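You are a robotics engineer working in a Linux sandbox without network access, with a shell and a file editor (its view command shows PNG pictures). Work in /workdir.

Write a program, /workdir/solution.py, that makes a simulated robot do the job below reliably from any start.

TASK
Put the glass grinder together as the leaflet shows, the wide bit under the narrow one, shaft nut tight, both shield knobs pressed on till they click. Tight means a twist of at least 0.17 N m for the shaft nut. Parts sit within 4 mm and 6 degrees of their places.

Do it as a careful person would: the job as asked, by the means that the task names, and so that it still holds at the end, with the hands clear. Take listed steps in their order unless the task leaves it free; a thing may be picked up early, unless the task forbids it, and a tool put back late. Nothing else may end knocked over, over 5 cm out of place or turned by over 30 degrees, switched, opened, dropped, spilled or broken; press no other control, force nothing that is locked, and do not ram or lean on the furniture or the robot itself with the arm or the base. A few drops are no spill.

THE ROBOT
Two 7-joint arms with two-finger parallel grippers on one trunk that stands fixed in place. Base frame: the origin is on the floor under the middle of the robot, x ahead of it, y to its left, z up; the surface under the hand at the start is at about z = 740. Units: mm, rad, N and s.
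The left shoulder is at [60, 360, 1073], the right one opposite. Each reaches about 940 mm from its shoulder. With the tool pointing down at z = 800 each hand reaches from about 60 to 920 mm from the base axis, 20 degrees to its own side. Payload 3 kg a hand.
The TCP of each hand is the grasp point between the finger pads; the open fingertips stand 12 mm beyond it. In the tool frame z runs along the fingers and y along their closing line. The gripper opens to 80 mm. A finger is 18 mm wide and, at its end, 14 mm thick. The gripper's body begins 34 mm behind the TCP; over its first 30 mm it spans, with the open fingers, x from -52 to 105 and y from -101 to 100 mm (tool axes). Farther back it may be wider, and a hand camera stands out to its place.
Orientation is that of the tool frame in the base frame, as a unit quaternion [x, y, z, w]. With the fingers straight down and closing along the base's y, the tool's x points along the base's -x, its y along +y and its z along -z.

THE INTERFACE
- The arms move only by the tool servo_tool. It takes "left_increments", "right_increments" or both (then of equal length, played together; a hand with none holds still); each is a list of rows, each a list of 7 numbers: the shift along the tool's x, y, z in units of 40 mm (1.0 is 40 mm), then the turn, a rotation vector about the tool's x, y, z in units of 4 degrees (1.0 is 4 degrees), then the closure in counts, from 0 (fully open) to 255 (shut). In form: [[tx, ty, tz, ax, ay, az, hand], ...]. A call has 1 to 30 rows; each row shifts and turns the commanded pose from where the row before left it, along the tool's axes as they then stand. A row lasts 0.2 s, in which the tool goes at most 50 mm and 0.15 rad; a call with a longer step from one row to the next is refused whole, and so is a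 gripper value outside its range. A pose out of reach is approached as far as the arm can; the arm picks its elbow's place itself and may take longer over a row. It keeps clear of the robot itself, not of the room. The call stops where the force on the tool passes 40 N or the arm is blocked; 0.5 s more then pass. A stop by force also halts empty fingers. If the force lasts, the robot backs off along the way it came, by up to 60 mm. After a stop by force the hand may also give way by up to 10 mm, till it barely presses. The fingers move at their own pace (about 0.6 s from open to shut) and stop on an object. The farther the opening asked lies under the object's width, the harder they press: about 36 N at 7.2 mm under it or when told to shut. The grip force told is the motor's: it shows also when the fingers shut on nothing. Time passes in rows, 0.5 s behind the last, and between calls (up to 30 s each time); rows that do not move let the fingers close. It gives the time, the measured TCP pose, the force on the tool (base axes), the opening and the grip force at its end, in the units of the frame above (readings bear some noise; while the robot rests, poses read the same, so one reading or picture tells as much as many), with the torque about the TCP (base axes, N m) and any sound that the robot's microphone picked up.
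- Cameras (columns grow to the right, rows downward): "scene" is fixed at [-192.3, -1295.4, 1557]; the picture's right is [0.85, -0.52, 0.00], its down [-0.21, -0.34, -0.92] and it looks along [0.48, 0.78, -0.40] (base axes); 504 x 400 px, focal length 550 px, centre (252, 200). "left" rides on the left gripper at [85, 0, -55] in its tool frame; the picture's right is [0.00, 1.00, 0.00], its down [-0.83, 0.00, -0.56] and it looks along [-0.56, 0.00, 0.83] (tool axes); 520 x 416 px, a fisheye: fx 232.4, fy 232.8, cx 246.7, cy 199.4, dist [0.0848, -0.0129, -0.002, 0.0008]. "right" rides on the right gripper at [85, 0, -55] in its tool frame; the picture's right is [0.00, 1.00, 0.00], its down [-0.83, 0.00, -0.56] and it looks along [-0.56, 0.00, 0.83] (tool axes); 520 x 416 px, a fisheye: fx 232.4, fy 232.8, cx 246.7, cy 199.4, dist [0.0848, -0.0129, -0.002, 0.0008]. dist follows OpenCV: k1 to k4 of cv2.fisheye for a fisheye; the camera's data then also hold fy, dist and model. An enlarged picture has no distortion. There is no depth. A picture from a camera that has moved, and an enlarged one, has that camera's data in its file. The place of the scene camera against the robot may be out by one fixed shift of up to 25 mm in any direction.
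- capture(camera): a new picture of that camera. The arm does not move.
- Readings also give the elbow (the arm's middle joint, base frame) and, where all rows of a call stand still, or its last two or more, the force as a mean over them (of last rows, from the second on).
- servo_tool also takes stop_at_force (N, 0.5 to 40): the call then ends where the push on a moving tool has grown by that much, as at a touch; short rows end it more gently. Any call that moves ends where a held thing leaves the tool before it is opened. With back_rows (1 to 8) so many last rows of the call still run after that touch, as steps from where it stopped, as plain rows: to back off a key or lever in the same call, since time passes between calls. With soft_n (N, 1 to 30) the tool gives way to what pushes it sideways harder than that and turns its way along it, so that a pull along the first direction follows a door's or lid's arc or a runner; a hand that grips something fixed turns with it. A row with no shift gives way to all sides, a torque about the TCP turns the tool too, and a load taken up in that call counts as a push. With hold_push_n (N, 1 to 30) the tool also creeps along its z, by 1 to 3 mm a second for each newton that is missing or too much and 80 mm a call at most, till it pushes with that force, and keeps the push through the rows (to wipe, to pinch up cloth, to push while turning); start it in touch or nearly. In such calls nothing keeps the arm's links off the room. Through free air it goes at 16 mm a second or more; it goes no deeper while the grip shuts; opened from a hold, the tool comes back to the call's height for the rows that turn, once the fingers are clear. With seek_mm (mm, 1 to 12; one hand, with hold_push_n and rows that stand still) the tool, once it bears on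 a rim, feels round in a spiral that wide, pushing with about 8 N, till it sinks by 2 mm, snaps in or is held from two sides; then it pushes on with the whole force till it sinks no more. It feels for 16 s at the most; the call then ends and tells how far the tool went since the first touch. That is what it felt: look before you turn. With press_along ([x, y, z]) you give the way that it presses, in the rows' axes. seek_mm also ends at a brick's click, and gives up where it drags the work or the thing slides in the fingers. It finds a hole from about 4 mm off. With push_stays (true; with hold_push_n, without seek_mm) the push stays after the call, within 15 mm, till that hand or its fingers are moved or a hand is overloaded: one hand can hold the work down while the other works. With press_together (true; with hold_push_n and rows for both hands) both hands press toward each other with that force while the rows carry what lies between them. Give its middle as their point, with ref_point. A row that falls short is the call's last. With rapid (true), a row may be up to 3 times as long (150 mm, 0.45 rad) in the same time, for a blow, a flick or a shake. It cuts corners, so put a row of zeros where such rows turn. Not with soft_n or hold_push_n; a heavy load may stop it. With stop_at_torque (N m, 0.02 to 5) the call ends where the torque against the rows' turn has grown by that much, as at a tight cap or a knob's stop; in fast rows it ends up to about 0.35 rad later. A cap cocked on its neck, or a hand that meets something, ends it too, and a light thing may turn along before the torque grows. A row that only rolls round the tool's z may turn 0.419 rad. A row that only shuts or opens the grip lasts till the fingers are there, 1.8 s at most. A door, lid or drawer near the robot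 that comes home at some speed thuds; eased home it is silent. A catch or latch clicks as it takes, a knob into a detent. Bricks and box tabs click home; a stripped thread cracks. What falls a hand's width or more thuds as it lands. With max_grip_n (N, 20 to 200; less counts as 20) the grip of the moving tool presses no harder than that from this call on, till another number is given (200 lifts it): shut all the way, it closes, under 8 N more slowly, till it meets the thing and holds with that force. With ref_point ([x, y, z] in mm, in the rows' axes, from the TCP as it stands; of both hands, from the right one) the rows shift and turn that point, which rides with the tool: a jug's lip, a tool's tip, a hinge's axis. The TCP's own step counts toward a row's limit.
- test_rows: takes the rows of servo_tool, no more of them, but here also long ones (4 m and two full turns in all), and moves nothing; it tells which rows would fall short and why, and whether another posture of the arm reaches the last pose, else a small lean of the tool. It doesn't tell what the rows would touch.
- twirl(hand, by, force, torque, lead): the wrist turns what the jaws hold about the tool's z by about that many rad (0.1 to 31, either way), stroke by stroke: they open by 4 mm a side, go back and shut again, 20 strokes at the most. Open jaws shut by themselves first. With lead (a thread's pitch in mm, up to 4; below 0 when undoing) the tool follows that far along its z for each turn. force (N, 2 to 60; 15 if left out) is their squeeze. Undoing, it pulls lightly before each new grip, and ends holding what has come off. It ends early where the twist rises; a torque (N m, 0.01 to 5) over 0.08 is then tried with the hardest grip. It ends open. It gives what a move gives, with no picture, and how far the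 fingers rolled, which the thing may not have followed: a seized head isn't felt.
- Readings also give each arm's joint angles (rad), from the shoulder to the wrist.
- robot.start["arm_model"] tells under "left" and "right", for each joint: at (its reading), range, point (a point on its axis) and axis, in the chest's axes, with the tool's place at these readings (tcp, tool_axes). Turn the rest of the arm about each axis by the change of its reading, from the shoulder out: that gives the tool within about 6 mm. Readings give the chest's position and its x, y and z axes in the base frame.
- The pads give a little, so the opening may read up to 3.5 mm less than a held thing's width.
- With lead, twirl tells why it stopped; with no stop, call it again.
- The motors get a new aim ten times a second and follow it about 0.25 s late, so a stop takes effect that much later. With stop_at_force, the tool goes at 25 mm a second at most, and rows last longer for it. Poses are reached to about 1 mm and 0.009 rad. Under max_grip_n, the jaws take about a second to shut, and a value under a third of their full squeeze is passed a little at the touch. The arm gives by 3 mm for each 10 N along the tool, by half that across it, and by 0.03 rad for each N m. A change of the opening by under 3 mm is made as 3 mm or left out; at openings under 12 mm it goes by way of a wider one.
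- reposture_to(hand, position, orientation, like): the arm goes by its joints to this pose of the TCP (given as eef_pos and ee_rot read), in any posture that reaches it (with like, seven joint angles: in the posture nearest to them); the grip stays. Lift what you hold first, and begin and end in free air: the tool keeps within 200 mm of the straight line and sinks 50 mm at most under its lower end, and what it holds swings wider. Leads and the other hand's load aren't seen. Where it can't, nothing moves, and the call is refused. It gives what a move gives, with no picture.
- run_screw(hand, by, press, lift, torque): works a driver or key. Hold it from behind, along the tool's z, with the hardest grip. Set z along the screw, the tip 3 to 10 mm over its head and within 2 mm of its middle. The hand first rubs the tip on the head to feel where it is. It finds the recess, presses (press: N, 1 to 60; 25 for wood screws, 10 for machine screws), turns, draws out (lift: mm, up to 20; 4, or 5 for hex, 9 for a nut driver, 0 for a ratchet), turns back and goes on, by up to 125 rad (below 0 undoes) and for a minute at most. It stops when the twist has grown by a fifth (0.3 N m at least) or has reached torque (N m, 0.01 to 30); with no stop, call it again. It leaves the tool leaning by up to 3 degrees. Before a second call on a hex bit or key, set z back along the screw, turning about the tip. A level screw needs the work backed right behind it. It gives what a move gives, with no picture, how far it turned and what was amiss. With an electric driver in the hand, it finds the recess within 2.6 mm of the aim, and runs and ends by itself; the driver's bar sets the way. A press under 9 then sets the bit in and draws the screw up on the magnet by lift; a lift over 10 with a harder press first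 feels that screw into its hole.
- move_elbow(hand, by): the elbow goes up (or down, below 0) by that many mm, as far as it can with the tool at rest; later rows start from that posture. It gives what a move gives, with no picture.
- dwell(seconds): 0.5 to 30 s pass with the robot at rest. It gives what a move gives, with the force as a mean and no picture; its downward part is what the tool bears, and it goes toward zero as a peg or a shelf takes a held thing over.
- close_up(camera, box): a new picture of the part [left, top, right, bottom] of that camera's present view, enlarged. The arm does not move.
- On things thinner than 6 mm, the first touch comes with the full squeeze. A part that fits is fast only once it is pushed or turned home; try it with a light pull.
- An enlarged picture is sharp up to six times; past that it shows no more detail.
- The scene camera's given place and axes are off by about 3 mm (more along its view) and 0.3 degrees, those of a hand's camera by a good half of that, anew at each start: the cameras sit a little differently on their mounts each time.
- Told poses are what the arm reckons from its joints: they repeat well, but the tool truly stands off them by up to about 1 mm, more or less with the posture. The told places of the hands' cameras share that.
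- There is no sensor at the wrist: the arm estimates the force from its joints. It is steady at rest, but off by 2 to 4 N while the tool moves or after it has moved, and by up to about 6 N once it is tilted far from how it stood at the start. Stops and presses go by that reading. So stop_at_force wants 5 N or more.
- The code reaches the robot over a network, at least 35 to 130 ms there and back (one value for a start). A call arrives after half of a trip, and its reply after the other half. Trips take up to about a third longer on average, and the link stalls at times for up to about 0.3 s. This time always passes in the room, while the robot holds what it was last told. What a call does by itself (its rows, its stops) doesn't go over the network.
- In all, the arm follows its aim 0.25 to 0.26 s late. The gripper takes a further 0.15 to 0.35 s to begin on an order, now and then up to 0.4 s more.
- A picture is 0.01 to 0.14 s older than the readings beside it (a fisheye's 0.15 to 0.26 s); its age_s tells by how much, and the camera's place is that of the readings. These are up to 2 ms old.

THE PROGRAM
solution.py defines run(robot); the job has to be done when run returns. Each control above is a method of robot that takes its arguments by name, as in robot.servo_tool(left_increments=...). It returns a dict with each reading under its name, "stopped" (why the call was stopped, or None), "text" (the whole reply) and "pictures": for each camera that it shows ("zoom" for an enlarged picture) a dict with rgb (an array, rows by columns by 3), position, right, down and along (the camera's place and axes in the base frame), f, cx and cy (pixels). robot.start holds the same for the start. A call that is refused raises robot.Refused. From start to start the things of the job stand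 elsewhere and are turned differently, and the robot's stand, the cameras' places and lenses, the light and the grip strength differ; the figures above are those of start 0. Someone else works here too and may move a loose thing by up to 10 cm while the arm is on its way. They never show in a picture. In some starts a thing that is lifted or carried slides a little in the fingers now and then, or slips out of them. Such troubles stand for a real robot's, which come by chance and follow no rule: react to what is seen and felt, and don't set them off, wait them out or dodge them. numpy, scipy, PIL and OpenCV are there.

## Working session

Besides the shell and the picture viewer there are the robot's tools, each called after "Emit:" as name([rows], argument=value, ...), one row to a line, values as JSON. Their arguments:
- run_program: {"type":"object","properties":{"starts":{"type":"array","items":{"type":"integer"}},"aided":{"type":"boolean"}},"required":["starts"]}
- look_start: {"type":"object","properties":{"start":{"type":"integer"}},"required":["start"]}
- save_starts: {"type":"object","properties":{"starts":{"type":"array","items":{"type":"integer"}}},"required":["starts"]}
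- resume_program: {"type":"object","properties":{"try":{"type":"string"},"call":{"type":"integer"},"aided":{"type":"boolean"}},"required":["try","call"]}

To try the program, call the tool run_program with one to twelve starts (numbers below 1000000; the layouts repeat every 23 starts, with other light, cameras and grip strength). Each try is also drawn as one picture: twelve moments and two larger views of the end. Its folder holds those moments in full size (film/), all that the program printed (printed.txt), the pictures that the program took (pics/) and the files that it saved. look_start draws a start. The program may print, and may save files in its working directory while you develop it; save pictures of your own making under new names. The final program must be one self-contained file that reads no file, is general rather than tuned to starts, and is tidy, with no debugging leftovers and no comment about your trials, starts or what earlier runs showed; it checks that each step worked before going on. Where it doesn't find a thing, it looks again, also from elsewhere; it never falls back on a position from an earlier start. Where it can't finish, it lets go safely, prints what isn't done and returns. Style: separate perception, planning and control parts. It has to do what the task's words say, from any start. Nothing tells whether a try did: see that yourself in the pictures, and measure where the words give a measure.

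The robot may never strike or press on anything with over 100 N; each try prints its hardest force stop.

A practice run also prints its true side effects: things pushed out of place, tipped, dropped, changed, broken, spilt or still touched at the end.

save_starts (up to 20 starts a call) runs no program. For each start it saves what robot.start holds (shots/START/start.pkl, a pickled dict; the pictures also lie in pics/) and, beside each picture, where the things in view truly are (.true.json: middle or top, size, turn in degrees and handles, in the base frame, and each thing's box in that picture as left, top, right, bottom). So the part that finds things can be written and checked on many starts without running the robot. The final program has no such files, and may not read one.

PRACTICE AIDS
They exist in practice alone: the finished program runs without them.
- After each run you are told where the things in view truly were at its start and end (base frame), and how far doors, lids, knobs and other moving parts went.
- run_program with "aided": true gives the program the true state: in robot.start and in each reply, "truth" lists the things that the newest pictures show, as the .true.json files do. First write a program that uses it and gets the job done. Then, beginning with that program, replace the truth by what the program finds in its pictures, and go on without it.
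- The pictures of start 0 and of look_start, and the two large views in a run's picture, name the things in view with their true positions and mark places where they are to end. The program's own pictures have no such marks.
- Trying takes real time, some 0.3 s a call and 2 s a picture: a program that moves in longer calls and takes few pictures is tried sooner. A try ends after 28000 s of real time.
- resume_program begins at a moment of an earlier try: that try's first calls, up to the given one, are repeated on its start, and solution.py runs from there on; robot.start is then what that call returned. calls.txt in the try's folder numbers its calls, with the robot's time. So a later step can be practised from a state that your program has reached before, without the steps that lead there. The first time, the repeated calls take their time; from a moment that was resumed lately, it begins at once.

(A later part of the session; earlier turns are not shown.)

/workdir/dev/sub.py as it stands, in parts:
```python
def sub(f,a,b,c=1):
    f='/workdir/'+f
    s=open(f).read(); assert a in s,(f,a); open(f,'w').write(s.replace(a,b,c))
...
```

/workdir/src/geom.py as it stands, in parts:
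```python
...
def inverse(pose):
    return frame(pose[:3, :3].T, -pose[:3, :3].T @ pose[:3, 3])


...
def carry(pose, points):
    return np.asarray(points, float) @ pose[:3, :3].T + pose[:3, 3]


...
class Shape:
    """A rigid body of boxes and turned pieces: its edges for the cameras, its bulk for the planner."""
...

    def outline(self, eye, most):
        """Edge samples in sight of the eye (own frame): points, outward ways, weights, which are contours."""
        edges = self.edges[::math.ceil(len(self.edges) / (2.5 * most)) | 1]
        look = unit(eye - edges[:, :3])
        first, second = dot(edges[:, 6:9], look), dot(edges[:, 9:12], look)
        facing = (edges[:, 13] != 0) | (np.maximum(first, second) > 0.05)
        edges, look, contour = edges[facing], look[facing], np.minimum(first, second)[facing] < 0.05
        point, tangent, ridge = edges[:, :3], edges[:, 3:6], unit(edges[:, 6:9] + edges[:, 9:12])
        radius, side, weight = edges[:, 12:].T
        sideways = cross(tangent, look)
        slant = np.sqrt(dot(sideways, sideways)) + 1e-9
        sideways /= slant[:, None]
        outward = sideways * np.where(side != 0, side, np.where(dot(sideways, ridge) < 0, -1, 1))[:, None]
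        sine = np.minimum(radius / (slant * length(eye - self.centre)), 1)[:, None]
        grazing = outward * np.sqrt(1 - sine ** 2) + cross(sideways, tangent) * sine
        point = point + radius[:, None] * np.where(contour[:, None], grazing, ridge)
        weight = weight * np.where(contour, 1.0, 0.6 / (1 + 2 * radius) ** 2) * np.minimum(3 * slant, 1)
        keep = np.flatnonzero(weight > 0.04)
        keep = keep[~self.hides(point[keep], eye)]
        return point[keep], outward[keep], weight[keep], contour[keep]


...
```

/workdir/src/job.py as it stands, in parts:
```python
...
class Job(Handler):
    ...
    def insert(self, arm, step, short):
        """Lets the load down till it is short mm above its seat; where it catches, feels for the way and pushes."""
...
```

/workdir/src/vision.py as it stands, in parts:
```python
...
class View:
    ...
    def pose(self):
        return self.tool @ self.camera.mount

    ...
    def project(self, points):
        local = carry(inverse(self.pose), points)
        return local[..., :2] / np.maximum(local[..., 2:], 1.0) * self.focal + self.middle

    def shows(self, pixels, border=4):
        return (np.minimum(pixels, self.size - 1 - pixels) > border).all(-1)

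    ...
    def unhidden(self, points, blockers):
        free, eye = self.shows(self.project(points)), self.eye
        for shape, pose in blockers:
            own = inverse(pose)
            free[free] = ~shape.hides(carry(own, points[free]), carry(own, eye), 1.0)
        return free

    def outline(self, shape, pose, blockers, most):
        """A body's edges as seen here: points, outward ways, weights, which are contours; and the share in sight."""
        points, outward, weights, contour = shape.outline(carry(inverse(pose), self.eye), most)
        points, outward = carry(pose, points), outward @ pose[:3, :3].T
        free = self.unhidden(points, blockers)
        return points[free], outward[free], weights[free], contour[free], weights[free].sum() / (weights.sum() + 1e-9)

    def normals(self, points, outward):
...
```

```bash
cd /workdir/dev && cat mk.sh res.sh last.sh lg.sh log.py e5.py e6.py build.py sim.py sub.py d2.py; cat t19.py
```

```text
#!/bin/sh
# usage: mk.sh extra dev files
cd /workdir/dev
M=""
for m in geom parts vision survey kin space plan control scout handle job; do [ -f ../src/$m.py ] && M="$M ../src/$m.py"; done
python3 build.py $M "$@" && python3 -c "import ast;ast.parse(open('/workdir/solution.py').read())" && wc -l /workdir/solution.py
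#!/bin/sh
# usage: res.sh run stateprefix  -> builds solution.py that resumes there, prints call number
cd /workdir/dev
f=$(basename $(ls ../runs/$1/state$2_*.pkl | head -1))
sed "s|^RESUME=None|RESUME=('/workdir/runs/$1','$f')|" ${3:-e5.py} > /tmp/e_res.py
./mk.sh log.py /tmp/e_res.py; echo $f
#!/bin/sh
# last.sh [size cols]: log of the newest run, montage of its pictures
cd /workdir/dev; R=$(ls ../runs | tail -1); echo $R; cut -c1-${W:-330} ../runs/$R/log.txt
[ -n "$1" ] && ./sh.sh $R ${2:-4} $1 $(ls ../runs/$R/v*.pkl | sed 's/.*v0*\([0-9][0-9]*\).pkl/\1/' | sed -n '1p;$p')
true
#!/bin/sh
# lg.sh run from-pattern [to-pattern]
sed -n "/${2:-survey done}/,${3:+/$3/}${3:-\$}p" /workdir/runs/$1/log.txt 2>/dev/null >/tmp/lg.txt || true
if [ -n "$3" ]; then sed -n "/$2/,/$3/p" /workdir/runs/$1/log.txt > /tmp/lg.txt; fi
grep -v '   grip' /tmp/lg.txt | sed "s/'press_along': \[[^]]*\]//; s/servo_tool//; s/tr(yaw [^)]*)//; s/; the commanded pose.*//; s/the force on the tool changed by as much as was asked/force/; s/stopped in row \([0-9]*\) ([a-z]* hand)/stop \1/; s/the [a-z]* tool went since the first touch/went/; s/it sank and bears again, or is held from two sides/sank/; s/{'stop_at_force': \([0-9.]*\)}/f\1/; s/'hold_push_n'/push/; s/ 0\.[01]s$//; s/   */ /g; s/\[ /[/g" | cut -c1-${W:-250}
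import pickle,time,traceback,sys
np.set_printoptions(precision=2,suppress=True,linewidth=200)
TK={'grinder housing':HOUSING,'shaft seal':SEAL,'wide grinding bit':WIDE_BIT,'narrow grinding bit':NARROW_BIT,'wick sponge':SPONGE,'filler block':FILLER,'straight fence':FENCE,'wide splash guard':WIDE_GUARD,'narrow splash guard':NARROW_GUARD,'work grid':GRID,'eye shield':SHIELD,'water tray':TRAY,'shield post':POST}
DEV={'n':0,'calls':0,'t0':time.time(),'log':open('log.txt','w'),'truth':[],'clock':0,'w':None}
def log(*a):
    print('[%d c%d t%.0f]'%(DEV['n'],DEV['calls'],DEV['clock']),*a,file=DEV['log']);DEV['log'].flush()
def truth_err(kind,pose):
    c=carry(pose,kind.shape.centre)
    ts=[t for t in DEV['truth'] if TK.get(t['name']) is kind]
    if not ts: return ''
    t=min(ts,key=lambda t:length(c-t['centre']))
    return 'err %s tr(yaw %s tilt %s)'%((c-t['centre']).round(1),t.get('yaw'),t.get('tilt'))
def desc(kind,pose):
    return '%s %s yaw %.1f tilt %.1f %s'%(kind.name,carry(pose,kind.shape.centre).round(1),heading(pose[:3,0]),angle_between(pose[:3,2],Z),truth_err(kind,pose))
_call=Link.call
def call(self,name,**k):
    DEV['calls']+=1
    r=_call(self,name,**k)
    DEV['clock']=self.readings.get('clock',0)
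    if r.get('truth') and name=='close_up': DEV['truth']=r['truth'] if isinstance(r['truth'],list) else r['truth']['things']
    if name not in ('close_up','dwell') and (name!='reposture_to' or r.get('stopped')):
        opts={a:b for a,b in k.items() if 'increments' not in a}
        h=k.get('hand') or ('left' if 'left_increments' in k else 'right')
        extra=[l for l in r['text'].split('\n') if not l.startswith(('left_','right_','chest','clock','left joints','right joints'))]
        if set(opts)-{'stop_at_force'} or r.get('stopped') or extra:
            log('  ',name,h,opts,self.readings[h+'_eef_pos'],'F',self.readings[h+'_ft_force'],'w',self.readings[h+'_grip_width'],self.readings[h+'_finger_force'],'|'.join(extra)[:420])
    return r
Link.call=call
_pic=Arm.picture
def picture(self,box):
    v=_pic(self,box);v.n=DEV['n']
    p=self.link.readings['pictures']['zoom']
    w=DEV['w']
    pickle.dump(dict(pic={k:(cv2.imencode('.png',x)[1] if k=='rgb' else x) for k,x in p.items()},pos=self.reading('eef_pos'),opening=self.opening,hand=self.name,mount=self.camera.mount,gain=self.camera.gain,truth=DEV['truth'],
        things=[(t.kind.name,t.pose) for t in w.scene.things],hold=[(a.name,a.load.kind.name,a.hold) for a in w.arms if a.load],call=DEV['calls']),open('v%03d.pkl'%DEV['n'],'wb'))
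    DEV['n']+=1
    return v
Arm.picture=picture
def wrap(cls,name,after):
    f=getattr(cls,name) if not isinstance(cls,dict) else cls[name]
    def g(*a,**k):
        t=time.process_time();r=f(*a,**k);after(r,time.process_time()-t,*a);return r
    if isinstance(cls,dict): cls[name]=g
    else: setattr(cls,name,g)
_init=Scout.__init__
def init(self,robot):
    _init(self,robot);DEV['w']=self
    pickle.dump(dict({k:v for k,v in robot.start.items() if k!='pictures'},cams={h:{k:v for k,v in robot.start['pictures'][h].items() if k!='rgb'} for h in ('left','right')}),open('start.pkl','wb'))
Scout.__init__=init
def dump_scene(w,name):
    pickle.dump(dict(things=[(t.kind.name,t.pose) for t in w.scene.things],high=w.scene.high,mounts=[a.camera.mount for a in w.arms],gains=[a.camera.gain for a in w.arms]),open(name,'wb'))
wrap(Scout,'examine',lambda r,dt,*a:log('examine',desc(r[0].kind,r[0].pose),'score %.2f'%r[1],[v.n for v in r[0].views],'%.1fs'%dt))
wrap(Scout,'find',lambda r,dt,s,k,*a:r or log('NOT FOUND',k.name))
wrap(Scout,'survey',lambda r,dt,w:(dump_scene(w,'scene.pkl'),log('survey done cpu %.0f real %.0f'%(dt,time.time()-DEV['t0']))))
wrap(globals(),'calibrate',lambda r,dt,c,th,*a:log('calib',deviation(c.mount,NOMINAL_MOUNT,np.zeros(3))*[1,1,1,57.3,57.3,57.3],desc(th.kind,th.pose),'%.1fs'%dt))

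def dump_state(w,name,**k):
    pickle.dump(dict(things=[(t.kind.name,t.pose) for t in w.scene.things],high=w.scene.high,mounts=[a.camera.mount for a in w.arms],
      readings={a:b for a,b in w.link.readings.items() if a not in ('pictures','truth')},loads=[(w.scene.things.index(a.load),a.hold) if a.load else None for a in w.arms],**k),open(name,'wb'))
def _fp(r,dt,arm,target,space):
    if r is None:
        n='nopath%d.pkl'%DEV['calls'];dump_state(DEV['w'],n,arm=arm.name,target=target);log('NO PATH',n,arm.name,target[:3,3],'%.1fs'%dt)
    elif dt>3: log('slow path %.1f'%dt)
wrap(globals(),'find_path',_fp)
_mi=Mishap.__init__
def mi(self,*a): Exception.__init__(self,*a);log('MISHAP',*a)
Mishap.__init__=mi

def dump_job(w,name):
    dump_state(w,name,gains=[a.camera.gain for a in w.arms],closures=[a.closure for a in w.arms],lost=[t.is_lost for t in w.scene.things],
       placed=[(w.steps.index(s),w.scene.things.index(t)) for s,t in w.placed.items()],calls=DEV['calls'],n=DEV['n'])
def resumed(robot,folder,name):
    d=pickle.load(open(folder+'/'+name,'rb'))
    st=pickle.load(open(folder+'/start.pkl','rb'));st.update(d['readings'])
    st.update({k:v for k,v in robot.start.items() if k!='pictures'})
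    class R:
        start=st
        def __getattr__(s,n): return getattr(robot,n)
    st['pictures']={h:dict(p,rgb=np.zeros((416,520,3))) for h,p in st['cams'].items()}
    w=Job(R());KN={k.name:k for k in globals().values() if isinstance(k,Kind)}
    for (k,T),l in zip(d['things'],d['lost']): w.scene.add(KN[k],T).is_lost=l
    w.scene.high=d['high'];stand_walls(w.scene)
    for t in w.scene.of_kind(LEAFLET): w.scene.fixtures.append(leaflet_stand(t))
    for a,m,g,c in zip(w.arms,d['mounts'],d['gains'],d['closures']): a.camera.mount,a.camera.gain,a.closure=m,g,c
    for s,t in d['placed']: w.placed[w.steps[s]]=w.scene.things[t]
    DEV['calls']=d['calls'];DEV['n']=d['n']
    return w
def rel(w,pose):
    T=inverse(w.housing.pose)@pose
    return 'inH %s'%(T[:3,3].round(1),)
def tl(tool): 
    l,y=lean_and_yaw(tool);return '%s yaw %.0f lean %.0f'%(tool[:3,3].round(),y,np.degrees(length(l)))
def before(cls,name,fn):
    f=getattr(cls,name)
    def g(*a,**k): fn(*a);return f(*a,**k)
    setattr(cls,name,g)
def _do(w,step):
    n='state%02d_%d.pkl'%(w.steps.index(step),DEV['calls']);dump_job(w,n);log('=====',step.name,n,'cpu %.0f real %.0f'%(time.process_time(),time.time()-DEV['t0']))
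before(Job,'do',_do)
wrap(globals(),'plan_route',lambda r,dt,arms,th,*a:log('route',th.kind.name,th.centre.round(),r and ('%.1f'%r.cost,r.pick.arm.name,tl(r.pick.tool),'rest '+tl(r.rest.tool) if r.rest else 'handover' if r.take else 'direct '+tl(r.place.tool)),'%.1fs'%dt))
wrap(globals(),'plan_regrip',lambda r,dt,*a:log('regrip',r and (r.arm.name,tl(r.tool)),'%.1fs'%dt))
wrap(Job,'inspect',lambda r,dt,w,arm,step:log('   INSPECT',r,np.round(w.offset(step,w.placed[step].pose),1) if step in w.placed else None,true_offset(w,step)))
def true_offset(w,step):
    hs=[t for t in DEV['truth'] if t['name']=='grinder housing'];ts=[t for t in DEV['truth'] if TK.get(t['name']) is step.kind]
    if not hs or not ts: return ''
    H=flat_pose(*hs[0]['centre'],heading(w.housing.pose[:3,0]))@shift(*-HOUSING.shape.centre);c=carry(H@step.seat,step.kind.shape.centre)
    t=min(ts,key=lambda t:length(c-t['centre']));return 'TRUE off %s tilt %s'%((t['centre']-c).round(),t['tilt'])
def dv(a,b,c): return (deviation(a,b,c)*[1,1,1,57.3,57.3,57.3]).round(1)
wrap(globals(),'refit',lambda r,dt,k,p,views,*a:log('   refit',desc(k,r[0]),'d',dv(r[0],p,k.shape.centre),'s %.2f'%r[1],[v.n for v in views]) if sys._getframe(2).f_code.co_name!='find_held' else None)
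wrap(globals(),'find_held',lambda r,dt,k,tool,hold,views,*a:log('   held',k.name,'d(tool)',dv(inverse(tool)@r[0],hold,k.shape.centre),truth_err(k,r[0]),'s %.2f'%r[1],[v.n for v in views],'%.1fs'%dt))
wrap(Job,'refit_assembly',lambda r,dt,w,views,start,*a:log('   assembly d',dv(w.housing.pose,start,HOUSING.shape.centre),truth_err(HOUSING,w.housing.pose),'s %.2f'%r,[v.n for v in views],'%.1fs'%dt))
wrap(Handler,'lower',lambda r,dt,*a:log('   lowered, left %.1f'%r))
before(Arm,'check_grip',lambda a:log('   grip',a.opening,a.reading('finger_force')))
RESUME=None
def run(robot):
    try:
        if RESUME: w=resumed(robot,*RESUME)
        else:
            w=Job(robot);w.survey()
        w.assemble()
    except Exception: log(traceback.format_exc());print('EXC',traceback.format_exc()[-300:])
    log('END cpu %.0f real %.0f'%(time.process_time(),time.time()-DEV['t0']))
RESUME=None
MODE='B'
def seal(arm,tag):
    arm.views(arm.pose[:3,3]-Z*5+ring(4)*30);log(tag,arm.pose[:3,3],arm.opening,arm.reading('ft_force'),[(t['centre'],t['tilt']) for t in DEV['truth'] if 'seal' in t['name']])
def run(robot):
    try:
        w=resumed(robot,*RESUME);step=w.steps[1];th=w.scene.of_kind(SEAL)[0];left=15.7;arm=w.arms[0]
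        s=plan_push([arm],step,w.seat_of(step),Space(w.obstacles(th)));log(tl(s.tool),s.cost)
        down=lambda:(-arm.pose[2,:3]).tolist()
        if MODE=='A':
            tool=s.tool;arm.set_opening(11)
            w.go(arm,moved(tool,Z*75))
            arm.feel(moved(tool,Z*(left+3)),TOUCH,4);arm.aim(moved(tool,Z*(left+3)));seal(arm,'near')
            arm.servo([arm.pose]*25,hold_push_n=25,press_along=down());seal(arm,'pushed')
        else:
            tool=moved(s.tool,-Z*7.5)@shift(0,0,0);arm.set_opening(33)
            w.go(arm,moved(tool,Z*75))
            arm.feel(moved(tool,Z*left),TOUCH,4);arm.aim(moved(tool,Z*left));seal(arm,'near')
            arm.set_opening(0);seal(arm,'held')
            arm.servo([arm.pose]*25,hold_push_n=25,press_along=down());seal(arm,'pushed')
        log('left',arm.pose[2,3]-tool[2,3])
        arm.servo([arm.pose]*2,hold_push_n=25,seek_mm=1.5,press_along=down());seal(arm,'pushed')
        log('left',arm.pose[2,3]-tool[2,3])
        if MODE!='A': arm.set_opening(33)
        arm.servo(straight(arm.pose,moved(arm.pose,Z*40),10));seal(arm,'up')
    except Exception: log(traceback.format_exc())
import sys,re
mods=sys.argv[1:]
out=[]
for m in mods:
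    s=open(m).read()
    s=re.sub(r'^from (geom|kin|parts|vision|survey|plan|control|job|space|scout|handle) import \*\n','',s,flags=re.M)
    out.append(s.strip('\n'))
open('/workdir/solution.py','w').write('\n\n\n'.join(out)+'\n')
# offline worlds from dumped states
from d2 import *
import time
class FakeRobot:
    class Refused(Exception): pass
    def __init__(s,run,readings=None):
        st=pickle.load(open(f'/workdir/runs/{run}/start.pkl','rb'));st['pictures']=pickle.load(open('/workdir/shots/0/start.pkl','rb'))['pictures']
        if readings: st.update(readings)
        s.start=st
def walls(scene,high):
    far,left=scene.high=np.array(high)
    for xs, ys, zs in (((far, far + 200), (-1500, left + 200), (0, 2500)), ((-500, far), (left, left + 200), (0, 2500)),((240, far), (-1500, left), (TABLE - 200, TABLE))):
        scene.fixtures.append((Shape(400).box(xs, ys, zs, weight=0), SAME))
def world(run,name,cls=None):
    d=pickle.load(open(f'/workdir/runs/{run}/{name}','rb'))
    w=(cls or Scout)(FakeRobot(run,d.get('readings')))
    for k,T in d['things']: w.scene.add(KN[k],T)
    walls(w.scene,d['high'])
    for t in w.scene.of_kind(LEAFLET): w.scene.fixtures.append(leaflet_stand(t))
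    for a,m in zip(w.arms,d['mounts']): a.camera.mount=m
    for a,l in zip(w.arms,d.get('loads',[None,None])):
        if l: a.load,a.hold=w.scene.things[l[0]],l[1]
    return w,d
def sub(f,a,b,c=1):
    f='/workdir/'+f
    s=open(f).read(); assert a in s,(f,a); open(f,'w').write(s.replace(a,b,c))
def cut(f,a,b,new):
    "replace from the start of a up to the start of b (b=None: end)"
    f='/workdir/'+f
    s=open(f).read(); i=s.index(a); j=len(s) if b is None else s.index(b,i+1); open(f,'w').write(s[:i]+new+s[j:])
from data import *
from scout import *
import parts
KN={k.name:k for k in vars(parts).values() if isinstance(k,Kind)}
_c={}
def cam(run,h):
    if (run,h) not in _c:
        st=pickle.load(open('/workdir/shots/0/start.pkl','rb'));_c[run,h]=Camera(st['pictures'][h])
    return _c[run,h]
def load(run,n,shared=True):
    d=pickle.load(open(f'/workdir/runs/{run}/v{n:03d}.pkl','rb'));p=dict(d['pic']);p['rgb']=cv2.imdecode(p['rgb'],1)
    c=cam(run,d['hand']);c.mount=d['mount'].copy();c.gain=d['gain']
    v=View(p,d['pos'],d['opening'],c);v.n=n;v.d=d;v.side=d['hand']
    v.things=[Thing(KN[k],T) for k,T in d['things']];v.truth=d['truth']
    v.held=[(KN[k],T) for h,k,T in d['hold'] if h==d['hand']]
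    return v
def scene_of(v):
    sc=Scene();sc.things=list(v.things);return sc
def show(run,ns,cols=3,size=520,marks=True):
    ims=[]
    for n in ns:
        v=load(run,n)
        held=[k for k,T in v.held]
        b=[t.body for t in v.things]+[(k.shape,v.tool@T) for k,T in v.held]
        im=overlay(v,[],1)
        if marks:
            im=cv2.resize((255*(v.rgb[:,:,::-1]/255.)**.75).astype(np.uint8),None,fx=1,fy=1)
            for i,(shape,pose) in enumerate(b):
                if carry(inverse(v.pose),carry(pose,shape.centre))[2]<20: continue
                P,o,w,c,sh=v.outline(shape,pose,[v.hand]+b[:i]+b[i+1:],500)
                for (a,bb) in (v.project(P)+0.5): cv2.circle(im,(int(a),int(bb)),0,(0,255,0),-1)
            im=np.ascontiguousarray(im[::-1,::-1])
        cv2.putText(im,str(n),(4,18),0,0.6,(255,255,255),2);ims.append(im)
    montage(ims,cols,size)
if __name__=='__main__':
    show(sys.argv[1],[int(a) for a in sys.argv[4:]],int(sys.argv[2]),abs(int(sys.argv[3])),int(sys.argv[3])>0)
from d2 import *
import glob
from scipy.optimize import least_squares
np.set_printoptions(precision=2,suppress=True,linewidth=200)
def lines(g,o):
    t1,t2,zb,zt,hx,t3=g;out=[]
    for a in SIDES:
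        y=lambda v:a*(o/2+v)
        out+=[((hx,y(t1),zt+1.5),(hx,y(t1),zb-1.5),Y),((hx,y(2),zb),(hx,y(t1-1),zb),Z),((-hx,y(2),zt),(-hx,y(6),zt),-X),
              ((hx,y(2),zt),(hx,y(7),zt),X),((-hx+2,y(t2),zt),(hx-2,y(t2),zt),Y),((hx,y(t3),zt+1.5),(hx,y(t3),zb-1.5),Y)]
    return out
def pts(g,o):
    L=lines(g,o);return np.array([np.linspace(a,b,8) for a,b,_ in L]),np.array([unit(np.subtract(b,a)) for a,b,_ in L])
def proj(v,t,P):
    M=v.rot@NOMINAL_MOUNT if False else moved(NOMINAL_MOUNT,t);l=carry(inverse(M),P);return l[...,:2]/l[...,2:]*v.focal+v.middle
def measure(v,t,g,reach):
    P,T=pts(g,v.op);px=proj(v,t,P);d=unit(px[:,-1]-px[:,0]);n=np.repeat(np.stack([-d[:,1],d[:,0]],1),8,0);px=px.reshape(-1,2)
    off,st=v.nearest_edges(px,n,max(3,int(reach*v.focal/100)));ok=v.shows(px,8)&(st>0.01)
    return px+n*off[:,None],n,ok*st/(st+0.03)
groups={}
for run in ['026_start0','027_start0','029_start0','030_start4','030_start12','030_start16']:
    for f in sorted(glob.glob(f'../runs/{run}/v*.pkl')):
        n=int(f[-7:-4])
        if n<58: continue
        v=load(run,n);v.op=v.d['opening'];t=v.d['mount'][:3,3]-NOMINAL_MOUNT[:3,3]
        if v.focal>700 and v.shows(proj(v,t,pts([9.7,8.5,10,-6,9,14],v.op)[0]).reshape(-1,2),8).mean()>0.9:
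            groups.setdefault((run.split('_')[1],v.side),(t,[]))[1].append(v)
keys=list(groups);print([(k,len(groups[k][1]),groups[k][0]) for k in keys])
g=np.array([9.7,8.5,9.5,-6,9,14]);ts=np.array([groups[k][0] for k in keys])
for reach in (2.5,1.5,1,0.6,0.4):
    ms=[(i,v,measure(v,ts[i],g,reach)) for i,k in enumerate(keys) for v in groups[k][1][::max(1,len(groups[k][1])//10)]]
    def res(x):
        G=np.array([x[0],x[1],x[2],-6,x[3],x[4]]);T=x[5:].reshape(-1,3)
        return np.concatenate([((proj(v,T[i],pts(G,v.op)[0]).reshape(-1,2)-m[0])*m[1]).sum(1)*np.sqrt(m[2])*100/v.focal for i,v,m in ms]+[0.01*(T-np.array([groups[k][0] for k in keys])).ravel()])
    r=least_squares(res,np.r_[g[[0,1,2,4,5]],ts.ravel()],loss='cauchy',f_scale=0.15*reach);x=r.x
    g=np.array([x[0],x[1],x[2],-6,x[3],x[4]]);ts=x[5:].reshape(-1,3);print(g,np.median(abs(r.fun[r.fun!=0])))
for k,t in zip(keys,ts): print(k,t,groups[k][0],t-groups[k][0])
R=r.fun[:-ts.size].reshape(len(ms),2,6,8);print(np.median(abs(R),(0,3)))
```

```bash
cd /workdir && ls runs | tail -30 && ls runs/030_start4 | head -50 && du -sh runs && df -h . | tail -1 && nproc && free -g
```

```text
011_start0
011_start5
012_start0
012_start1
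012_start13
012_start15
012_start2
012_start3
012_start7
012_start8
013_start0
014_start0
015_start0
016_start0
017_start0
018_start0
019_start0
020_start0
021_start0
022_start0
023_start0
024_start0
025_start0
026_start0
027_start0
028_start0
029_start0
030_start12
030_start16
030_start4
calls.txt
film
film.png
log.txt
pics
printed.txt
scene.pkl
solution.py
start.pkl
state00_209.pkl
state01_256.pkl
state02_322.pkl
state03_449.pkl
state04_487.pkl
state05_523.pkl
state06_564.pkl
state07_605.pkl
state08_667.pkl
v000.pkl
v001.pkl
v002.pkl
v003.pkl
v004.pkl
v005.pkl
v006.pkl
v007.pkl
v008.pkl
v009.pkl
v010.pkl
v011.pkl
v012.pkl
v013.pkl
v014.pkl
v015.pkl
v016.pkl
v017.pkl
v018.pkl
v019.pkl
v020.pkl
v021.pkl
v022.pkl
v023.pkl
v024.pkl
v025.pkl
v026.pkl
v027.pkl
v028.pkl
v029.pkl
v030.pkl
v031.pkl
1.7G	runs
/dev/vda        252G  3.2G   79G   4% /
2
               total        used        free      shared  buff/cache   available
Mem:               3           0           3           0           0           3
Swap:              0           0           0
```

View /workdir/runs/030_start4/film.png

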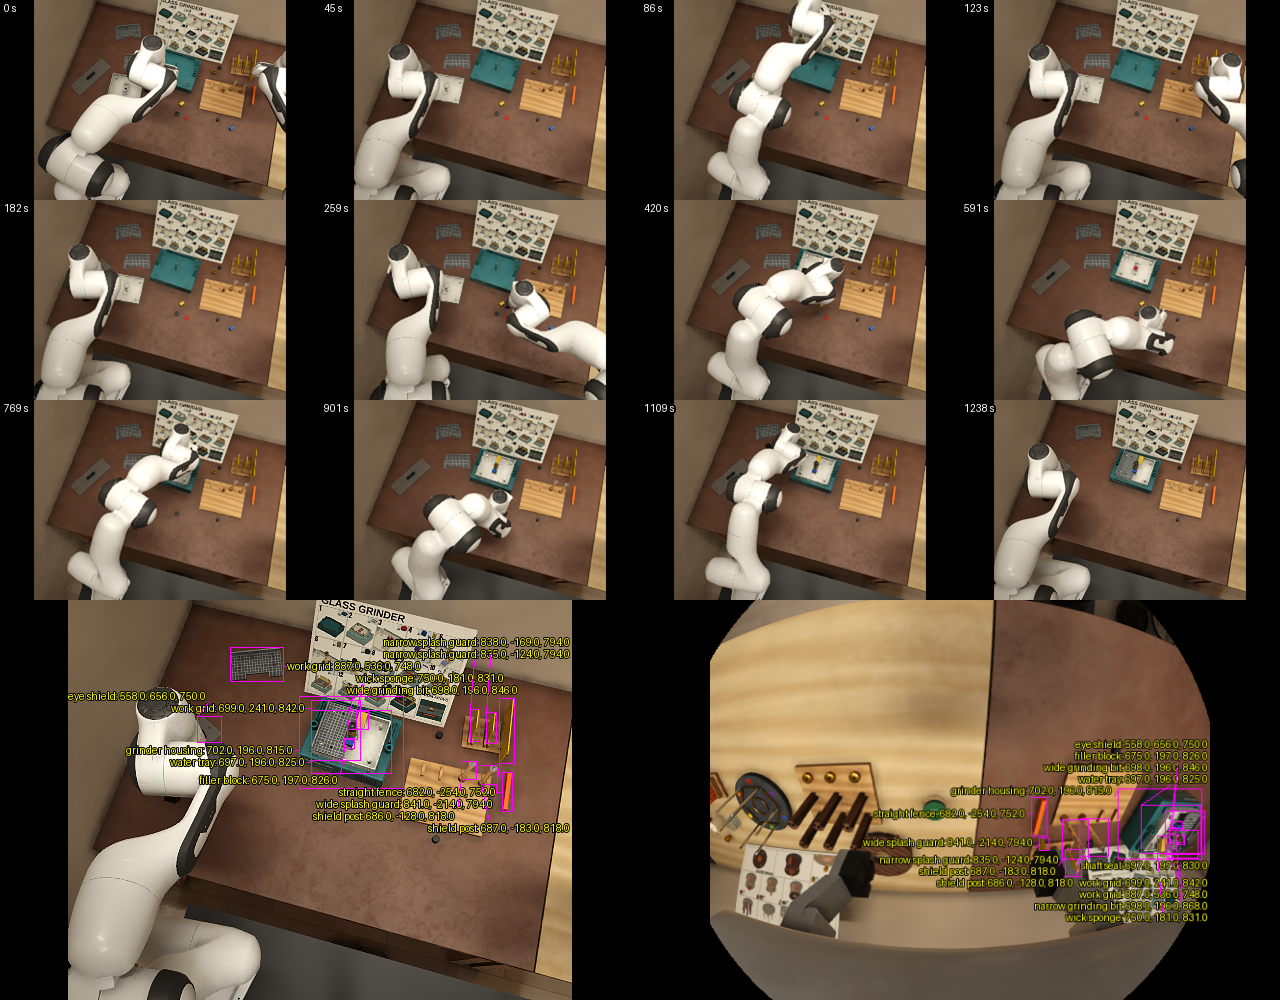

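```bash
cd /workdir/dev && ./lg.sh 030_start4 "survey done" | head -120
```

```text
[60 c209 t348] survey done cpu 12 real 227
[60 c209 t348] ===== water tray state00_209.pkl cpu 13 real 227
[60 c209 t348] route water tray [536. 438. 756.] ('0.8', 'left', '[466. 399. 762.] yaw -85 lean 15', 'direct [623. 168. 831.] yaw -94 lean 15') 1.4s
[61 c216 t363] refit water tray [536.4 439.3 756.6] yaw 94.8 tilt 0.3 err [-0.6 0.3 1.6] d [-0.1 0.9 0.8 0.1 -0.3 -0.1] s 0.72 [60]
[63 c231 t379] held water tray d(tool) [0.2 -0.4 0.4 0.4 0.4 -0.2] err [-0.2 0.4 1. ] s 0.58 [61, 62]
[63 c231 t379] route water tray [535. 439. 803.] ('0.1', 'left', '[465. 400. 809.] yaw -85 lean 14', 'direct [623. 168. 831.] yaw -94 lean 14')
[64 c235 t386] assembly d [-0.1 1.3 -0.6 0. -0.2 -0. ] err [0.4 0.2 -0.6] s 0.28 [63]
[66 c237 t386] held water tray d(tool) [-0. -0.1 0.1 0.1 0. 0. ] err [0.3 0.8 2.1] s 0.61 [64, 65]
[68 c242 t393] assembly d [0.1 0.2 -0.2 0. 0. -0. ] err [0.4 0.4 -0.7] s 0.32 [66, 67]
[68 c242 t393] held water tray d(tool) [-0. -0. -0.1 0.1 -0. 0. ] err [0.2 0.2 2.2] s 0.62 [66, 67]
[68 c251 t403] left f7.0 [623.0, 169.6, 832.8] F [-0.3, 2.1, 2.0] w 2.8 44.0 stop 9: force
[68 c251 t403] lowered, left 2.9
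[68 c252 t420] left {push: 12.0, 'seek_mm': 3, } [622.4, 168.3, 832.6] F [4.4, 1.3, 5.7] w 2.8 44.1 went: [-0.5, -1.2, -0.2]
[69 c256 t426] refit water tray [697.9 196.5 826.3] yaw -93.4 tilt 2.0 err [-0.1 0.5 1.3] d [0.7 -0.9 -1.9 0. -0.9 -0.6] s 0.58 [68]
[69 c256 t426] INSPECT True [0.6 2. 1.9] TRUE off [-0. -0. 0.] tilt 0
[69 c256 t426] ===== shaft seal state01_256.pkl cpu 15 real 299
[69 c256 t426] route shaft seal [465. 70. 743.] ('1.3', 'left', '[465. 70. 753.] yaw -83 lean 0', 'direct [698. 197. 863.] yaw -64 lean 0') 0.4s
[70 c262 t433] refit shaft seal [465. 70.9 744.7] yaw -22.5 tilt 0.2 err [-0. -0.1 0.7] d [-0.2 0.6 1.2 -0.2 -0. 0. ] s 0.87 [69]
[71 c276 t449] held shaft seal d(tool) [-0.7 -0.4 0.4 0.1 -0.8 0. ] err [-0.2 -1. 0.1] s 0.82 [70]
[71 c276 t449] route shaft seal [465. 70. 791.] ('0.0', 'left', '[465. 71. 801.] yaw -82 lean 0', 'direct [698. 197. 863.] yaw -64 lean 1')
[72 c279 t454] assembly d [-0.8 -0.1 0.3 -0.1 -0.2 -0. ] err [-0.2 0.4 0.3] s 0.52 [71]
[73 c280 t454] held shaft seal d(tool) [-0.3 -0.1 0.3 -0. -0.5 -0. ] err [0.3 -0.7 0.8] s 0.83 [72]
[74 c284 t458] assembly d [-0.9 0.8 -0.1 -0.1 0. 0.2] err [-1.1 1.2 0.2] s 0.08 [73]
[74 c284 t458] held shaft seal d(tool) [-0.2 0. 0.1 -0.1 -0.4 -0. ] err [-0.5 -0.6 0.4] s 0.83 [73]
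[74 c293 t468] left f7.0 [697.0, 198.2, 904.3] F [1.0, 0.6, 0.9] w 18.2 41.1 stop 3: force
[74 c293 t468] lowered, left 39.6
[74 c294 t480] left {push: 28, 'seek_mm': 3, } [698.2, 195.5, 856.3] F [-2.4, 0.4, 1.1] w 22.8 44.2 went: [1.4, -2.6, -48.2]|stop 2: sank
[75 c298 t484] refit shaft seal [697.8 195.6 846.5] yaw -93.7 tilt 0.8 err [-0.2 -0.4 0.5] d [-0.5 1.2 0.7 0.1 -0. 0. ] s 0.80 [74]
[75 c298 t484] INSPECT False [2.1 17.3 0.6] TRUE off [-0. -0. 17.] tilt 1
[75 c298 t484] regrip ('left', '[695. 199. 841.] yaw 131 lean 45') 11.5s
[76 c304 t509] refit shaft seal [698.5 195.3 846.8] yaw -93.7 tilt 0.3 err [0.5 -0.7 0.8] d [1.6 -2.2 0.3 -0. -0. 0. ] s 0.68 [75]
[76 c316 t523] left f7.0 [697.0, 196.6, 857.8] F [0.8, 1.0, 0.2] w 22.0 40.4 stop 2: force
[76 c316 t523] lowered, left 17.0
[76 c317 t530] left {push: 28, 'seek_mm': 3, } [697.4, 196.3, 853.6] F [0.6, 1.3, 0.5] w 22.0 39.4 went: [0.2, -0.2, -4.0]|stop 2: sank
[76 c318 t540] left {push: 28, 'seek_mm': 3, } [697.5, 196.8, 840.9] F [-2.8, 1.0, 0.1] w 21.3 36.9 went: [0.1, 0.3, -12.8]|stop 2: sank
[77 c322 t544] refit shaft seal [698.5 195.7 830.7] yaw -92.6 tilt 1.1 err [0.5 -0.3 0.7] d [-0.6 0.6 1.4 0.2 0.1 0. ] s 0.73 [76]
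[77 c322 t544] INSPECT True [2.4 1.6 0.8] TRUE off [-0. -0. 1.] tilt 1
[77 c322 t544] ===== filler block state02_322.pkl cpu 27 real 407
[77 c322 t544] route filler block [471. -175. 752.] ('1.5', 'left', '[472. -174. 764.] yaw 41 lean 15', 'direct [671. 199. 839.] yaw 177 lean 15') 1.5s
[78 c327 t557] refit filler block [470.9 -175.6 753.3] yaw 130.9 tilt 0.2 err [-0.1 -0.6 1.3] d [0.3 -0.6 1.2 -0.2 0.3 0.3] s 0.98 [77]
[79 c338 t570] held filler block d(tool) [-0.4 -0.4 -0.4 0.1 1. -0.2] err [0.4 -0.4 1.2] s 0.95 [78]
[79 c338 t570] route filler block [471. -175. 800.] ('2.1', 'left', '[472. -174. 812.] yaw 41 lean 15', 'rest [380. 7. 764.] yaw 75 lean 14')
[80 c342 t575] held filler block d(tool) [0.3 -0. -0.2 -0.3 -0.5 -0.1] err [0.7 -0.3 0.8] s 0.94 [79]
[80 c350 t585] left f7.0 [380.3, 6.8, 765.1] F [0.6, 2.0, 1.2] w 23.1 44.3 stop 7: force
[80 c350 t585] lowered, left 1.0
[80 c352 t588] route filler block [380. 5. 752.] ('1.5', 'left', '[381. 7. 765.] yaw 75 lean 15', 'direct [671. 199. 839.] yaw 177 lean 15') 1.0s
[81 c356 t593] refit filler block [380.3 4.3 753.4] yaw 165.2 tilt 0.3 err [0.3 -0.7 1.4] d [0.3 -0.7 0.9 -0.3 0.1 0.2] s 0.99 [80]
[82 c370 t608] held filler block d(tool) [-1.1 -0.4 -0.3 -0.2 0.6 -0.2] err [-0.3 -0.5 1.1] s 0.95 [81]
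[82 c370 t608] route filler block [381. 4. 800.] ('2.1', 'left', '[381. 6. 812.] yaw 75 lean 15', 'rest [380. 6. 765.] yaw 75 lean 14')
[83 c373 t611] held filler block d(tool) [0.1 -0. -0.1 -0.4 -0.1 -0.1] err [0.3 -1.2 0.4] s 0.96 [82]
[83 c378 t618] lowered, left 1.0
[83 c380 t621] route filler block [380. 5. 752.] ('1.5', 'left', '[381. 7. 765.] yaw 75 lean 15', 'direct [671. 199. 839.] yaw 177 lean 15') 1.0s
[84 c384 t625] refit filler block [379.6 4. 753.2] yaw 164.8 tilt 0.3 err [-0.4 -1. 1.2] d [-0.4 -1. 0.7 -0.2 0.1 -0.2] s 0.99 [83]
[85 c398 t641] held filler block d(tool) [-1.2 -0.4 -0.3 -0. 0.6 0.1] err [0.1 -0.8 0.3] s 0.95 [84]
[85 c398 t641] route filler block [380. 4. 799.] ('2.1', 'left', '[380. 5. 812.] yaw 75 lean 15', 'rest [380. 6. 765.] yaw 75 lean 14')
[86 c401 t643] held filler block d(tool) [0.2 -0.1 -0.2 -0.3 -0. -0.1] err [0.7 -0.4 0.4] s 0.96 [85]
[86 c404 t649] left f7.0 [380.4, 6.7, 765.7] F [-0.8, 1.3, -0.5] w 23.1 43.8 stop 7: force
[86 c404 t649] lowered, left 1.2
[86 c406 t652] route filler block [380. 5. 753.] ('1.5', 'left', '[381. 7. 765.] yaw 75 lean 15', 'direct [671. 199. 839.] yaw 177 lean 15') 1.0s
[87 c410 t656] refit filler block [380.3 5.5 753.5] yaw 165.0 tilt 0.3 err [0.3 -0.5 1.5] d [0.3 0.5 1. -0.3 0.1 -0. ] s 0.99 [86]
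[88 c424 t672] held filler block d(tool) [-0.1 -0.4 -0.2 0.2 0.4 -0.2] err [0.8 -0.6 0.7] s 0.95 [87]
[88 c424 t672] route filler block [381. 5. 800.] ('1.1', 'left', '[381. 8. 812.] yaw 75 lean 15', 'direct [671. 198. 839.] yaw 177 lean 15')
[90 c431 t688] assembly d [-0.4 -0.3 -1.2 0.5 -0.2 0.1] err [-1.2 0.6 -1.2] s 0.42 [88, 89]
[91 c432 t688] held filler block d(tool) [-0. -0.1 -0.1 -0.3 0. 0. ] err [0.1 0.2 1.2] s 0.94 [90]
[92 c436 t692] assembly d [0.1 -0.2 0.2 -0.1 0.1 0. ] err [-1. 0.5 -1. ] s 0.07 [91]
[92 c436 t692] held filler block d(tool) [0.4 0. -0.2 0. -0. -0.1] err [0.8 -0.1 1.1] s 0.92 [91]
[92 c444 t701] left f7.0 [672.7, 197.1, 839.3] F [-0.3, 1.1, 1.3] w 23.1 44.1 stop 6: force
[92 c444 t701] lowered, left 2.2
[92 c445 t719] left {push: 12.0, 'seek_mm': 3, } [675.1, 198.3, 839.5] F [-8.4, 1.2, 10.7] w 23.1 44.3 went: [2.0, 1.5, 0.1]
[93 c449 t723] refit filler block [677.3 198.6 827.8] yaw -92.6 tilt 0.3 err [0.3 0.6 1.8] d [-0.1 0. -0.1 0.2 -0.3 -0. ] s 0.84 [92]
[93 c449 t723] INSPECT True [3.8 2.3 0.8] TRUE off [2. 0. -0.] tilt 0
[93 c449 t723] ===== wick sponge state03_449.pkl cpu 33 real 552
[93 c449 t723] route wick sponge [527. 115. 761.] ('0.8', 'left', '[525. 113. 774.] yaw -131 lean 15', 'direct [722. 195. 847.] yaw -3 lean 15') 1.8s
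[94 c454 t734] refit wick sponge [526.9 115.6 761.8] yaw 139.5 tilt 0.4 err [-0.1 0.6 0.8] d [0.2 0.8 1.2 0.3 -0.2 0.7] s 0.98 [93]
[95 c468 t750] held wick sponge d(tool) [-12.9 -0.1 8.3 0.8 17.1 0.4] err [-6.7 -7. -10.7] s 0.88 [94]
[95 c468 t750] route wick sponge [520. 108. 797.] ('0.2', 'left', '[526. 114. 822.] yaw -130 lean 15', 'direct [734. 195. 855.] yaw 177 lean 2')
[97 c473 t758] assembly d [1.7 -0.3 1.2 -0.2 0.3 -0.2] err [0.8 0.6 1.2] s 0.51 [95, 96]
[98 c474 t758] held wick sponge d(tool) [0.1 -0.1 -0. -0.2 0.4 0.4] err [-12.3 0.9 -6.8] s 0.86 [97]
[99 c478 t763] assembly d [-0.7 -0.4 -0.7 0. -0.4 -0.1] err [0.1 0.2 0.5] s 0.00 [98]
[99 c478 t763] held wick sponge d(tool) [-0.1 0.1 0.1 0.2 0. -0.2] err [-13. 0.7 -6.7] s 0.90 [98]
[99 c483 t769] lowered, left -1.5
[100 c487 t773] refit wick sponge [718.8 195.1 834.7] yaw -92.9 tilt 0.8 err [-34.2 2.1 2.7] d [-1. 0.4 0.5 0.7 -0.2 0.5] s 0.09 [99]
[100 c487 t773] INSPECT True [1.8 -0.9 1.1] TRUE off [32. -2. -3.] tilt 56
[100 c487 t773] ===== wide bit state04_487.pkl cpu 35 real 593
[100 c487 t773] route wide bit [765. -15. 752.] ('3.3', 'left', '[764. -16. 766.] yaw -139 lean 15', 'direct [697. 197. 860.] yaw 176 lean 15') 2.6s
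[101 c492 t782] refit wide bit [764.6 -14.4 753.6] yaw -4.8 tilt 0.2 err [-0.4 0.6 1.6] d [-0.1 0.8 1.5 -0. 0.1 -0.4] s 0.80 [100]
[102 c506 t798] held wide bit d(tool) [1.8 -0.5 -0.3 0.2 0. -0. ] err [0.4 1. 1.6] s 0.93 [101]
[102 c506 t798] route wide bit [765. -14. 802.] ('0.7', 'left', '[764. -16. 815.] yaw -140 lean 15', 'direct [696. 196. 859.] yaw 176 lean 15')
[103 c509 t802] assembly d [0.1 -0.2 0.4 -0.1 -0.3 -0. ] err [0.3 -0.2 0.4] s 0.62 [102]
[104 c510 t802] held wide bit d(tool) [0.1 -0. -0.1 -0. -0.1 -0. ] err [0.6 0.5 1.8] s 0.44 [103]
[105 c514 t807] assembly d [-0.1 0.2 -0.2 0.2 -0. -0.4] err [0.2 -0. 0.2] s 0.03 [104]
[105 c514 t807] held wide bit d(tool) [0.1 0. -0.1 -0. 0. 0. ] err [1.7 0.8 2. ] s 0.49 [104]
[105 c518 t815] left f7.0 [696.3, 196.1, 861.5] F [4.2, 1.2, 0.3] w 24.5 44.2 stop 8: force
[105 c518 t815] lowered, left 2.6
[105 c519 t820] left {push: 12.0, 'seek_mm': 3, } [696.8, 196.0, 861.4] F [-0.8, -1.1, 1.3] w 24.5 44.4 went: [0.4, 0.0, -0.1]|stop 2: sank
[106 c523 t824] refit wide bit [699.4 196. 848.7] yaw -94.7 tilt 0.2 err [1.4 0. 2.7] d [0.1 -0.2 0.4 -0.2 0.1 0. ] s 0.84 [105]
[106 c523 t824] INSPECT True [1.5 3. 0.5] TRUE off [-0. -0. 0.] tilt 0
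[106 c523 t824] ===== narrow bit state05_523.pkl cpu 38 real 640
[106 c523 t824] route narrow bit [665. -88. 764.] ('2.5', 'left', '[665. -86. 776.] yaw -105 lean 30', 'direct [699. 197. 881.] yaw -154 lean 30') 7.7s
[107 c528 t842] refit narrow bit [664.7 -86.6 764.6] yaw 0.2 tilt 0.0 err [-0.3 0.4 0.6] d [0. 1. 1. 0. 0.1 0. ] s 0.94 [106]
[108 c542 t858] held narrow bit d(tool) [0.1 -0.3 -0.6 0.2 -0.2 -0. ] err [-0.1 0.8 1.2] s 0.82 [107]
[108 c542 t858] route narrow bit [664. -86. 812.] ('0.9', 'left', '[664. -85. 824.] yaw -105 lean 30', 'direct [698. 197. 880.] yaw -64 lean 30')
[110 c546 t863] assembly d [-0.4 0.1 -0.5 -0.3 -0.5 0.2] err [0.1 0.1 -0.5] s 0.34 [108, 109]
[111 c547 t863] held narrow bit d(tool) [0.1 -0.2 0. -0.1 0.3 0.1] err [-0.2 0.2 1.2] s 0.65 [110]
[112 c551 t868] assembly d [-1. -0.5 -0.2 -0.1 0.5 0.2] err [-0.9 -0.4 -0.7] s 0.06 [111]
[112 c551 t868] held narrow bit d(tool) [0.1 -0. -0. -0.1 0.1 0.1] err [-0.7 0.4 0.7] s 0.68 [111]
[112 c559 t878] lowered, left 2.1
[112 c560 t883] left {push: 12.0, 'seek_mm': 3, } [697.6, 197.3, 881.0] F [-0.6, 1.2, 0.1] w 15.7 44.2 went: [0.6, 0.0, 0.0]|stop 2: sank
[113 c564 t887] refit narrow bit [697.5 196.3 869.2] yaw -93.4 tilt 0.3 err [-0.5 0.3 1.2] d [-0.1 0.2 0.1 0.2 0.1 0. ] s 0.76 [112]
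[113 c564 t887] INSPECT True [0.4 1.9 0.4] TRUE off [-0. -0. 0.] tilt 0
[113 c564 t887] ===== shaft nut state06_564.pkl cpu 46 real 694
[113 c564 t887] route shaft nut [472. 127. 745.] ('1.0', 'left', '[472. 127. 754.] yaw -112 lean 0', 'direct [697. 196. 892.] yaw -109 lean 0') 0.3s
[114 c569 t895] refit shaft nut [472.5 127.6 746.4] yaw -21.5 tilt 0.1 d [0.1 0.5 1.2 0. -0. 0.2] s 0.79 [113]
[115 c582 t910] held shaft nut d(tool) [-0.3 -0.4 -0.5 0.2 0.5 0. ] s 0.80 [114]
[115 c582 t910] route shaft nut [472. 128. 794.] ('0.0', 'left', '[472. 128. 802.] yaw -112 lean 0', 'direct [698. 197. 892.] yaw -94 lean 1')
[116 c585 t915] assembly d [0.6 0.7 0.8 -0.3 -0.4 -0. ] err [-0.3 -0.1 0.8] s 0.75 [115]
[117 c586 t915] held shaft nut d(tool) [0.1 0. -0.1 0. 0.2 -0. ] s 0.72 [116]
[118 c590 t919] assembly d [-0.8 1.7 0. -0. -0.1 0.7] err [-1. 1.7 0.8] s 0.00 [117]
[118 c590 t919] held shaft nut d(tool) [0.1 -0. -0. -0.1 -0. 0. ] s 0.75 [117]
[118 c598 t928] left f7.0 [697.7, 196.8, 901.1] F [1.8, -1.3, 0.2] w 22.4 43.9 stop 6: force
```

```bash
cd /workdir/dev && cat > /tmp/p1.py <<'EOF'
import sys; sys.path.insert(0,'/workdir/dev')
from sub import *
# in-view sampling
sub('src/geom.py','''    def outline(self, eye, most):
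        """Edge samples in sight of the eye (own frame): points, outward ways, weights, which are contours."""
        edges = self.edges[::math.ceil(len(self.edges) / (2.5 * most)) | 1]
''','''    def squashed(self, axis, ratio):
        """Its edges alone, drawn together along an axis."""
        shape = Shape(self.spacing)
        shape.skin, shape.edges = self.skin, self.edges.copy()
        shape.edges[:, :3] -= (1 - ratio) * np.outer((self.edges[:, :3] - self.centre) @ axis, axis)
        shape.edges[:, 12] *= ratio
        return shape

    def outline(self, edges, eye):
        """Those of some edge samples that are in sight of the eye: points, outward ways, weights, which are contours."""
''')
sub('src/vision.py','''        points, outward, weights, contour = shape.outline(carry(inverse(pose), self.eye), most)
        points, outward = carry(pose, points), outward @ pose[:3, :3].T
        free = self.unhidden(points, blockers)
        return points[free], outward[free], weights[free], contour[free], weights[free].sum() / (weights.sum() + 1e-9)
''','''        edges = shape.edges[self.shows(self.project(carry(pose, shape.edges[:, :3])))]
        some = edges[::math.ceil(len(edges) / (2.5 * most)) | 1]
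        points, outward, weights, contour = shape.outline(some, carry(inverse(pose), self.eye))
        points, outward = carry(pose, points), outward @ pose[:3, :3].T
        free = self.unhidden(points, blockers)
        share = weights[free].sum() / (weights.sum() + 1e-9) * len(edges) / len(shape.edges)
        return points[free], outward[free], weights[free], contour[free], share
''')
EOF
python3 /tmp/p1.py; cat data.py | head -40; grep -n "grip" ../runs/030_start4/log.txt | sed -n '1,40p' | awk '{printf "%s %s %s %s | ", $1,$5,$6,$7} END {print ""}'; python3 d2.py 030_start4 3 420 93 94 98 70 73 117
```

```text
import sys,pickle,glob,json,os; sys.path.insert(0,'/workdir/src')
import numpy as np
np.set_printoptions(precision=2,suppress=True,linewidth=170)
def truth(s):
    out={}
    for c in ['scene','left','right']:
        for t in json.load(open(f'/workdir/shots/{s%23}/pics/000_{c}.true.json'))['things']: out[(t['name'],tuple(t['centre']))]=t
    return list(out.values())
from survey import *
def cams(run):
    c=pickle.load(open(f'/workdir/runs/{run}/cams.pkl','rb')) if os.path.exists(f'/workdir/runs/{run}/cams.pkl') else pickle.load(open('/workdir/shots/0/start.pkl','rb'))['pictures']
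    return {h:Camera(dict(c[h],rgb=np.zeros((416,520,3)))) for h in ('left','right')}
def views(run,pat,C):
    out=[]
    for f in sorted(glob.glob(f'/workdir/runs/{run}/{pat}.pkl')):
        p,rd,h=pickle.load(open(f,'rb'))[:3];v=View(p,rd[h+'_eef_pos'],rd[h+'_grip_width'],C[h]);v.name=os.path.basename(f)[:-4];v.side=h;out.append(v)
    return out
def overlay(v,things,scale=1,blockers=(),gamma=.75):
    im=cv2.resize((255*(v.rgb[:,:,::-1]/255.)**gamma).astype(np.uint8),None,fx=scale,fy=scale,interpolation=cv2.INTER_CUBIC)
    for shape,pose in things:
        P,o,w,c,sh=v.outline(shape,pose,[v.hand,*blockers],700)
        for (a,b),ww in zip((v.project(P)+0.5)*scale,w): cv2.circle(im,(int(a),int(b)),1 if scale>1.2 else 0,(0,255,0) if ww>.3 else (255,128,0),-1)
    return np.ascontiguousarray(im[::-1,::-1])
def montage(ims,cols,size=None,out='/tmp/m.png'):
    if size: ims=[cv2.resize(i,(size,size),interpolation=cv2.INTER_AREA) for i in ims]
    ims=list(ims)
    while len(ims)%cols: ims.append(ims[0]*0)
    cv2.imwrite(out,np.vstack([np.hstack(ims[i:i+cols]) for i in range(0,len(ims),cols)]))
KINDS={'grinder housing':HOUSING,'shaft seal':SEAL,'wide grinding bit':WIDE_BIT,'narrow grinding bit':NARROW_BIT,'wick sponge':SPONGE,'filler block':FILLER,'straight fence':FENCE,'wide splash guard':WIDE_GUARD,'narrow splash guard':NARROW_GUARD,'work grid':GRID,'eye shield':SHIELD,'water tray':TRAY,'shield post':POST}
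26:[61 2.8 43.9  | 27:[61 2.8 43.9  | 31:[64 2.8 44.5  | 34:[68 2.8 43.9  | 44:[70 22.8 4.8  | 45:[70 22.8 4.9  | 49:[72 22.8 4.4  | 52:[74 22.8 5.0  | 59:[75 ('left', '[695. 199. | 61:[76 23.1 5.8  | 71:[78 23.1 44.0  | 72:[78 23.1 43.8  | 75:[79 23.1 43.7  | 81:[81 23.1 43.7  | 82:[81 23.1 44.2  | 85:[82 23.1 44.1  | 90:[84 23.1 43.9  | 91:[84 23.1 44.8  | 94:[85 23.1 43.8  | 100:[87 23.1 43.6  | 101:[87 23.1 44.5  | 105:[90 23.1 44.2  | 108:[92 23.1 43.3  | 118:[94 21.0 2.8  | 119:[94 21.0 3.7  | 123:[97 21.0 3.9  | 126:[99 21.0 3.2  | 134:[101 24.5 44.3  | 135:[101 24.5 44.0  | 139:[103 24.5 43.7  | 142:[105 24.5 44.1  | 152:[107 15.7 44.2  | 153:[107 15.7 44.1  | 157:[110 15.7 44.1  | 160:[112 15.7 43.7  | 169:[114 22.4 44.0  | 170:[114 22.4 43.9  | 174:[116 22.4 43.8  | 177:[118 22.4 44.2  | 190:[120 3.1 44.2  | 
```

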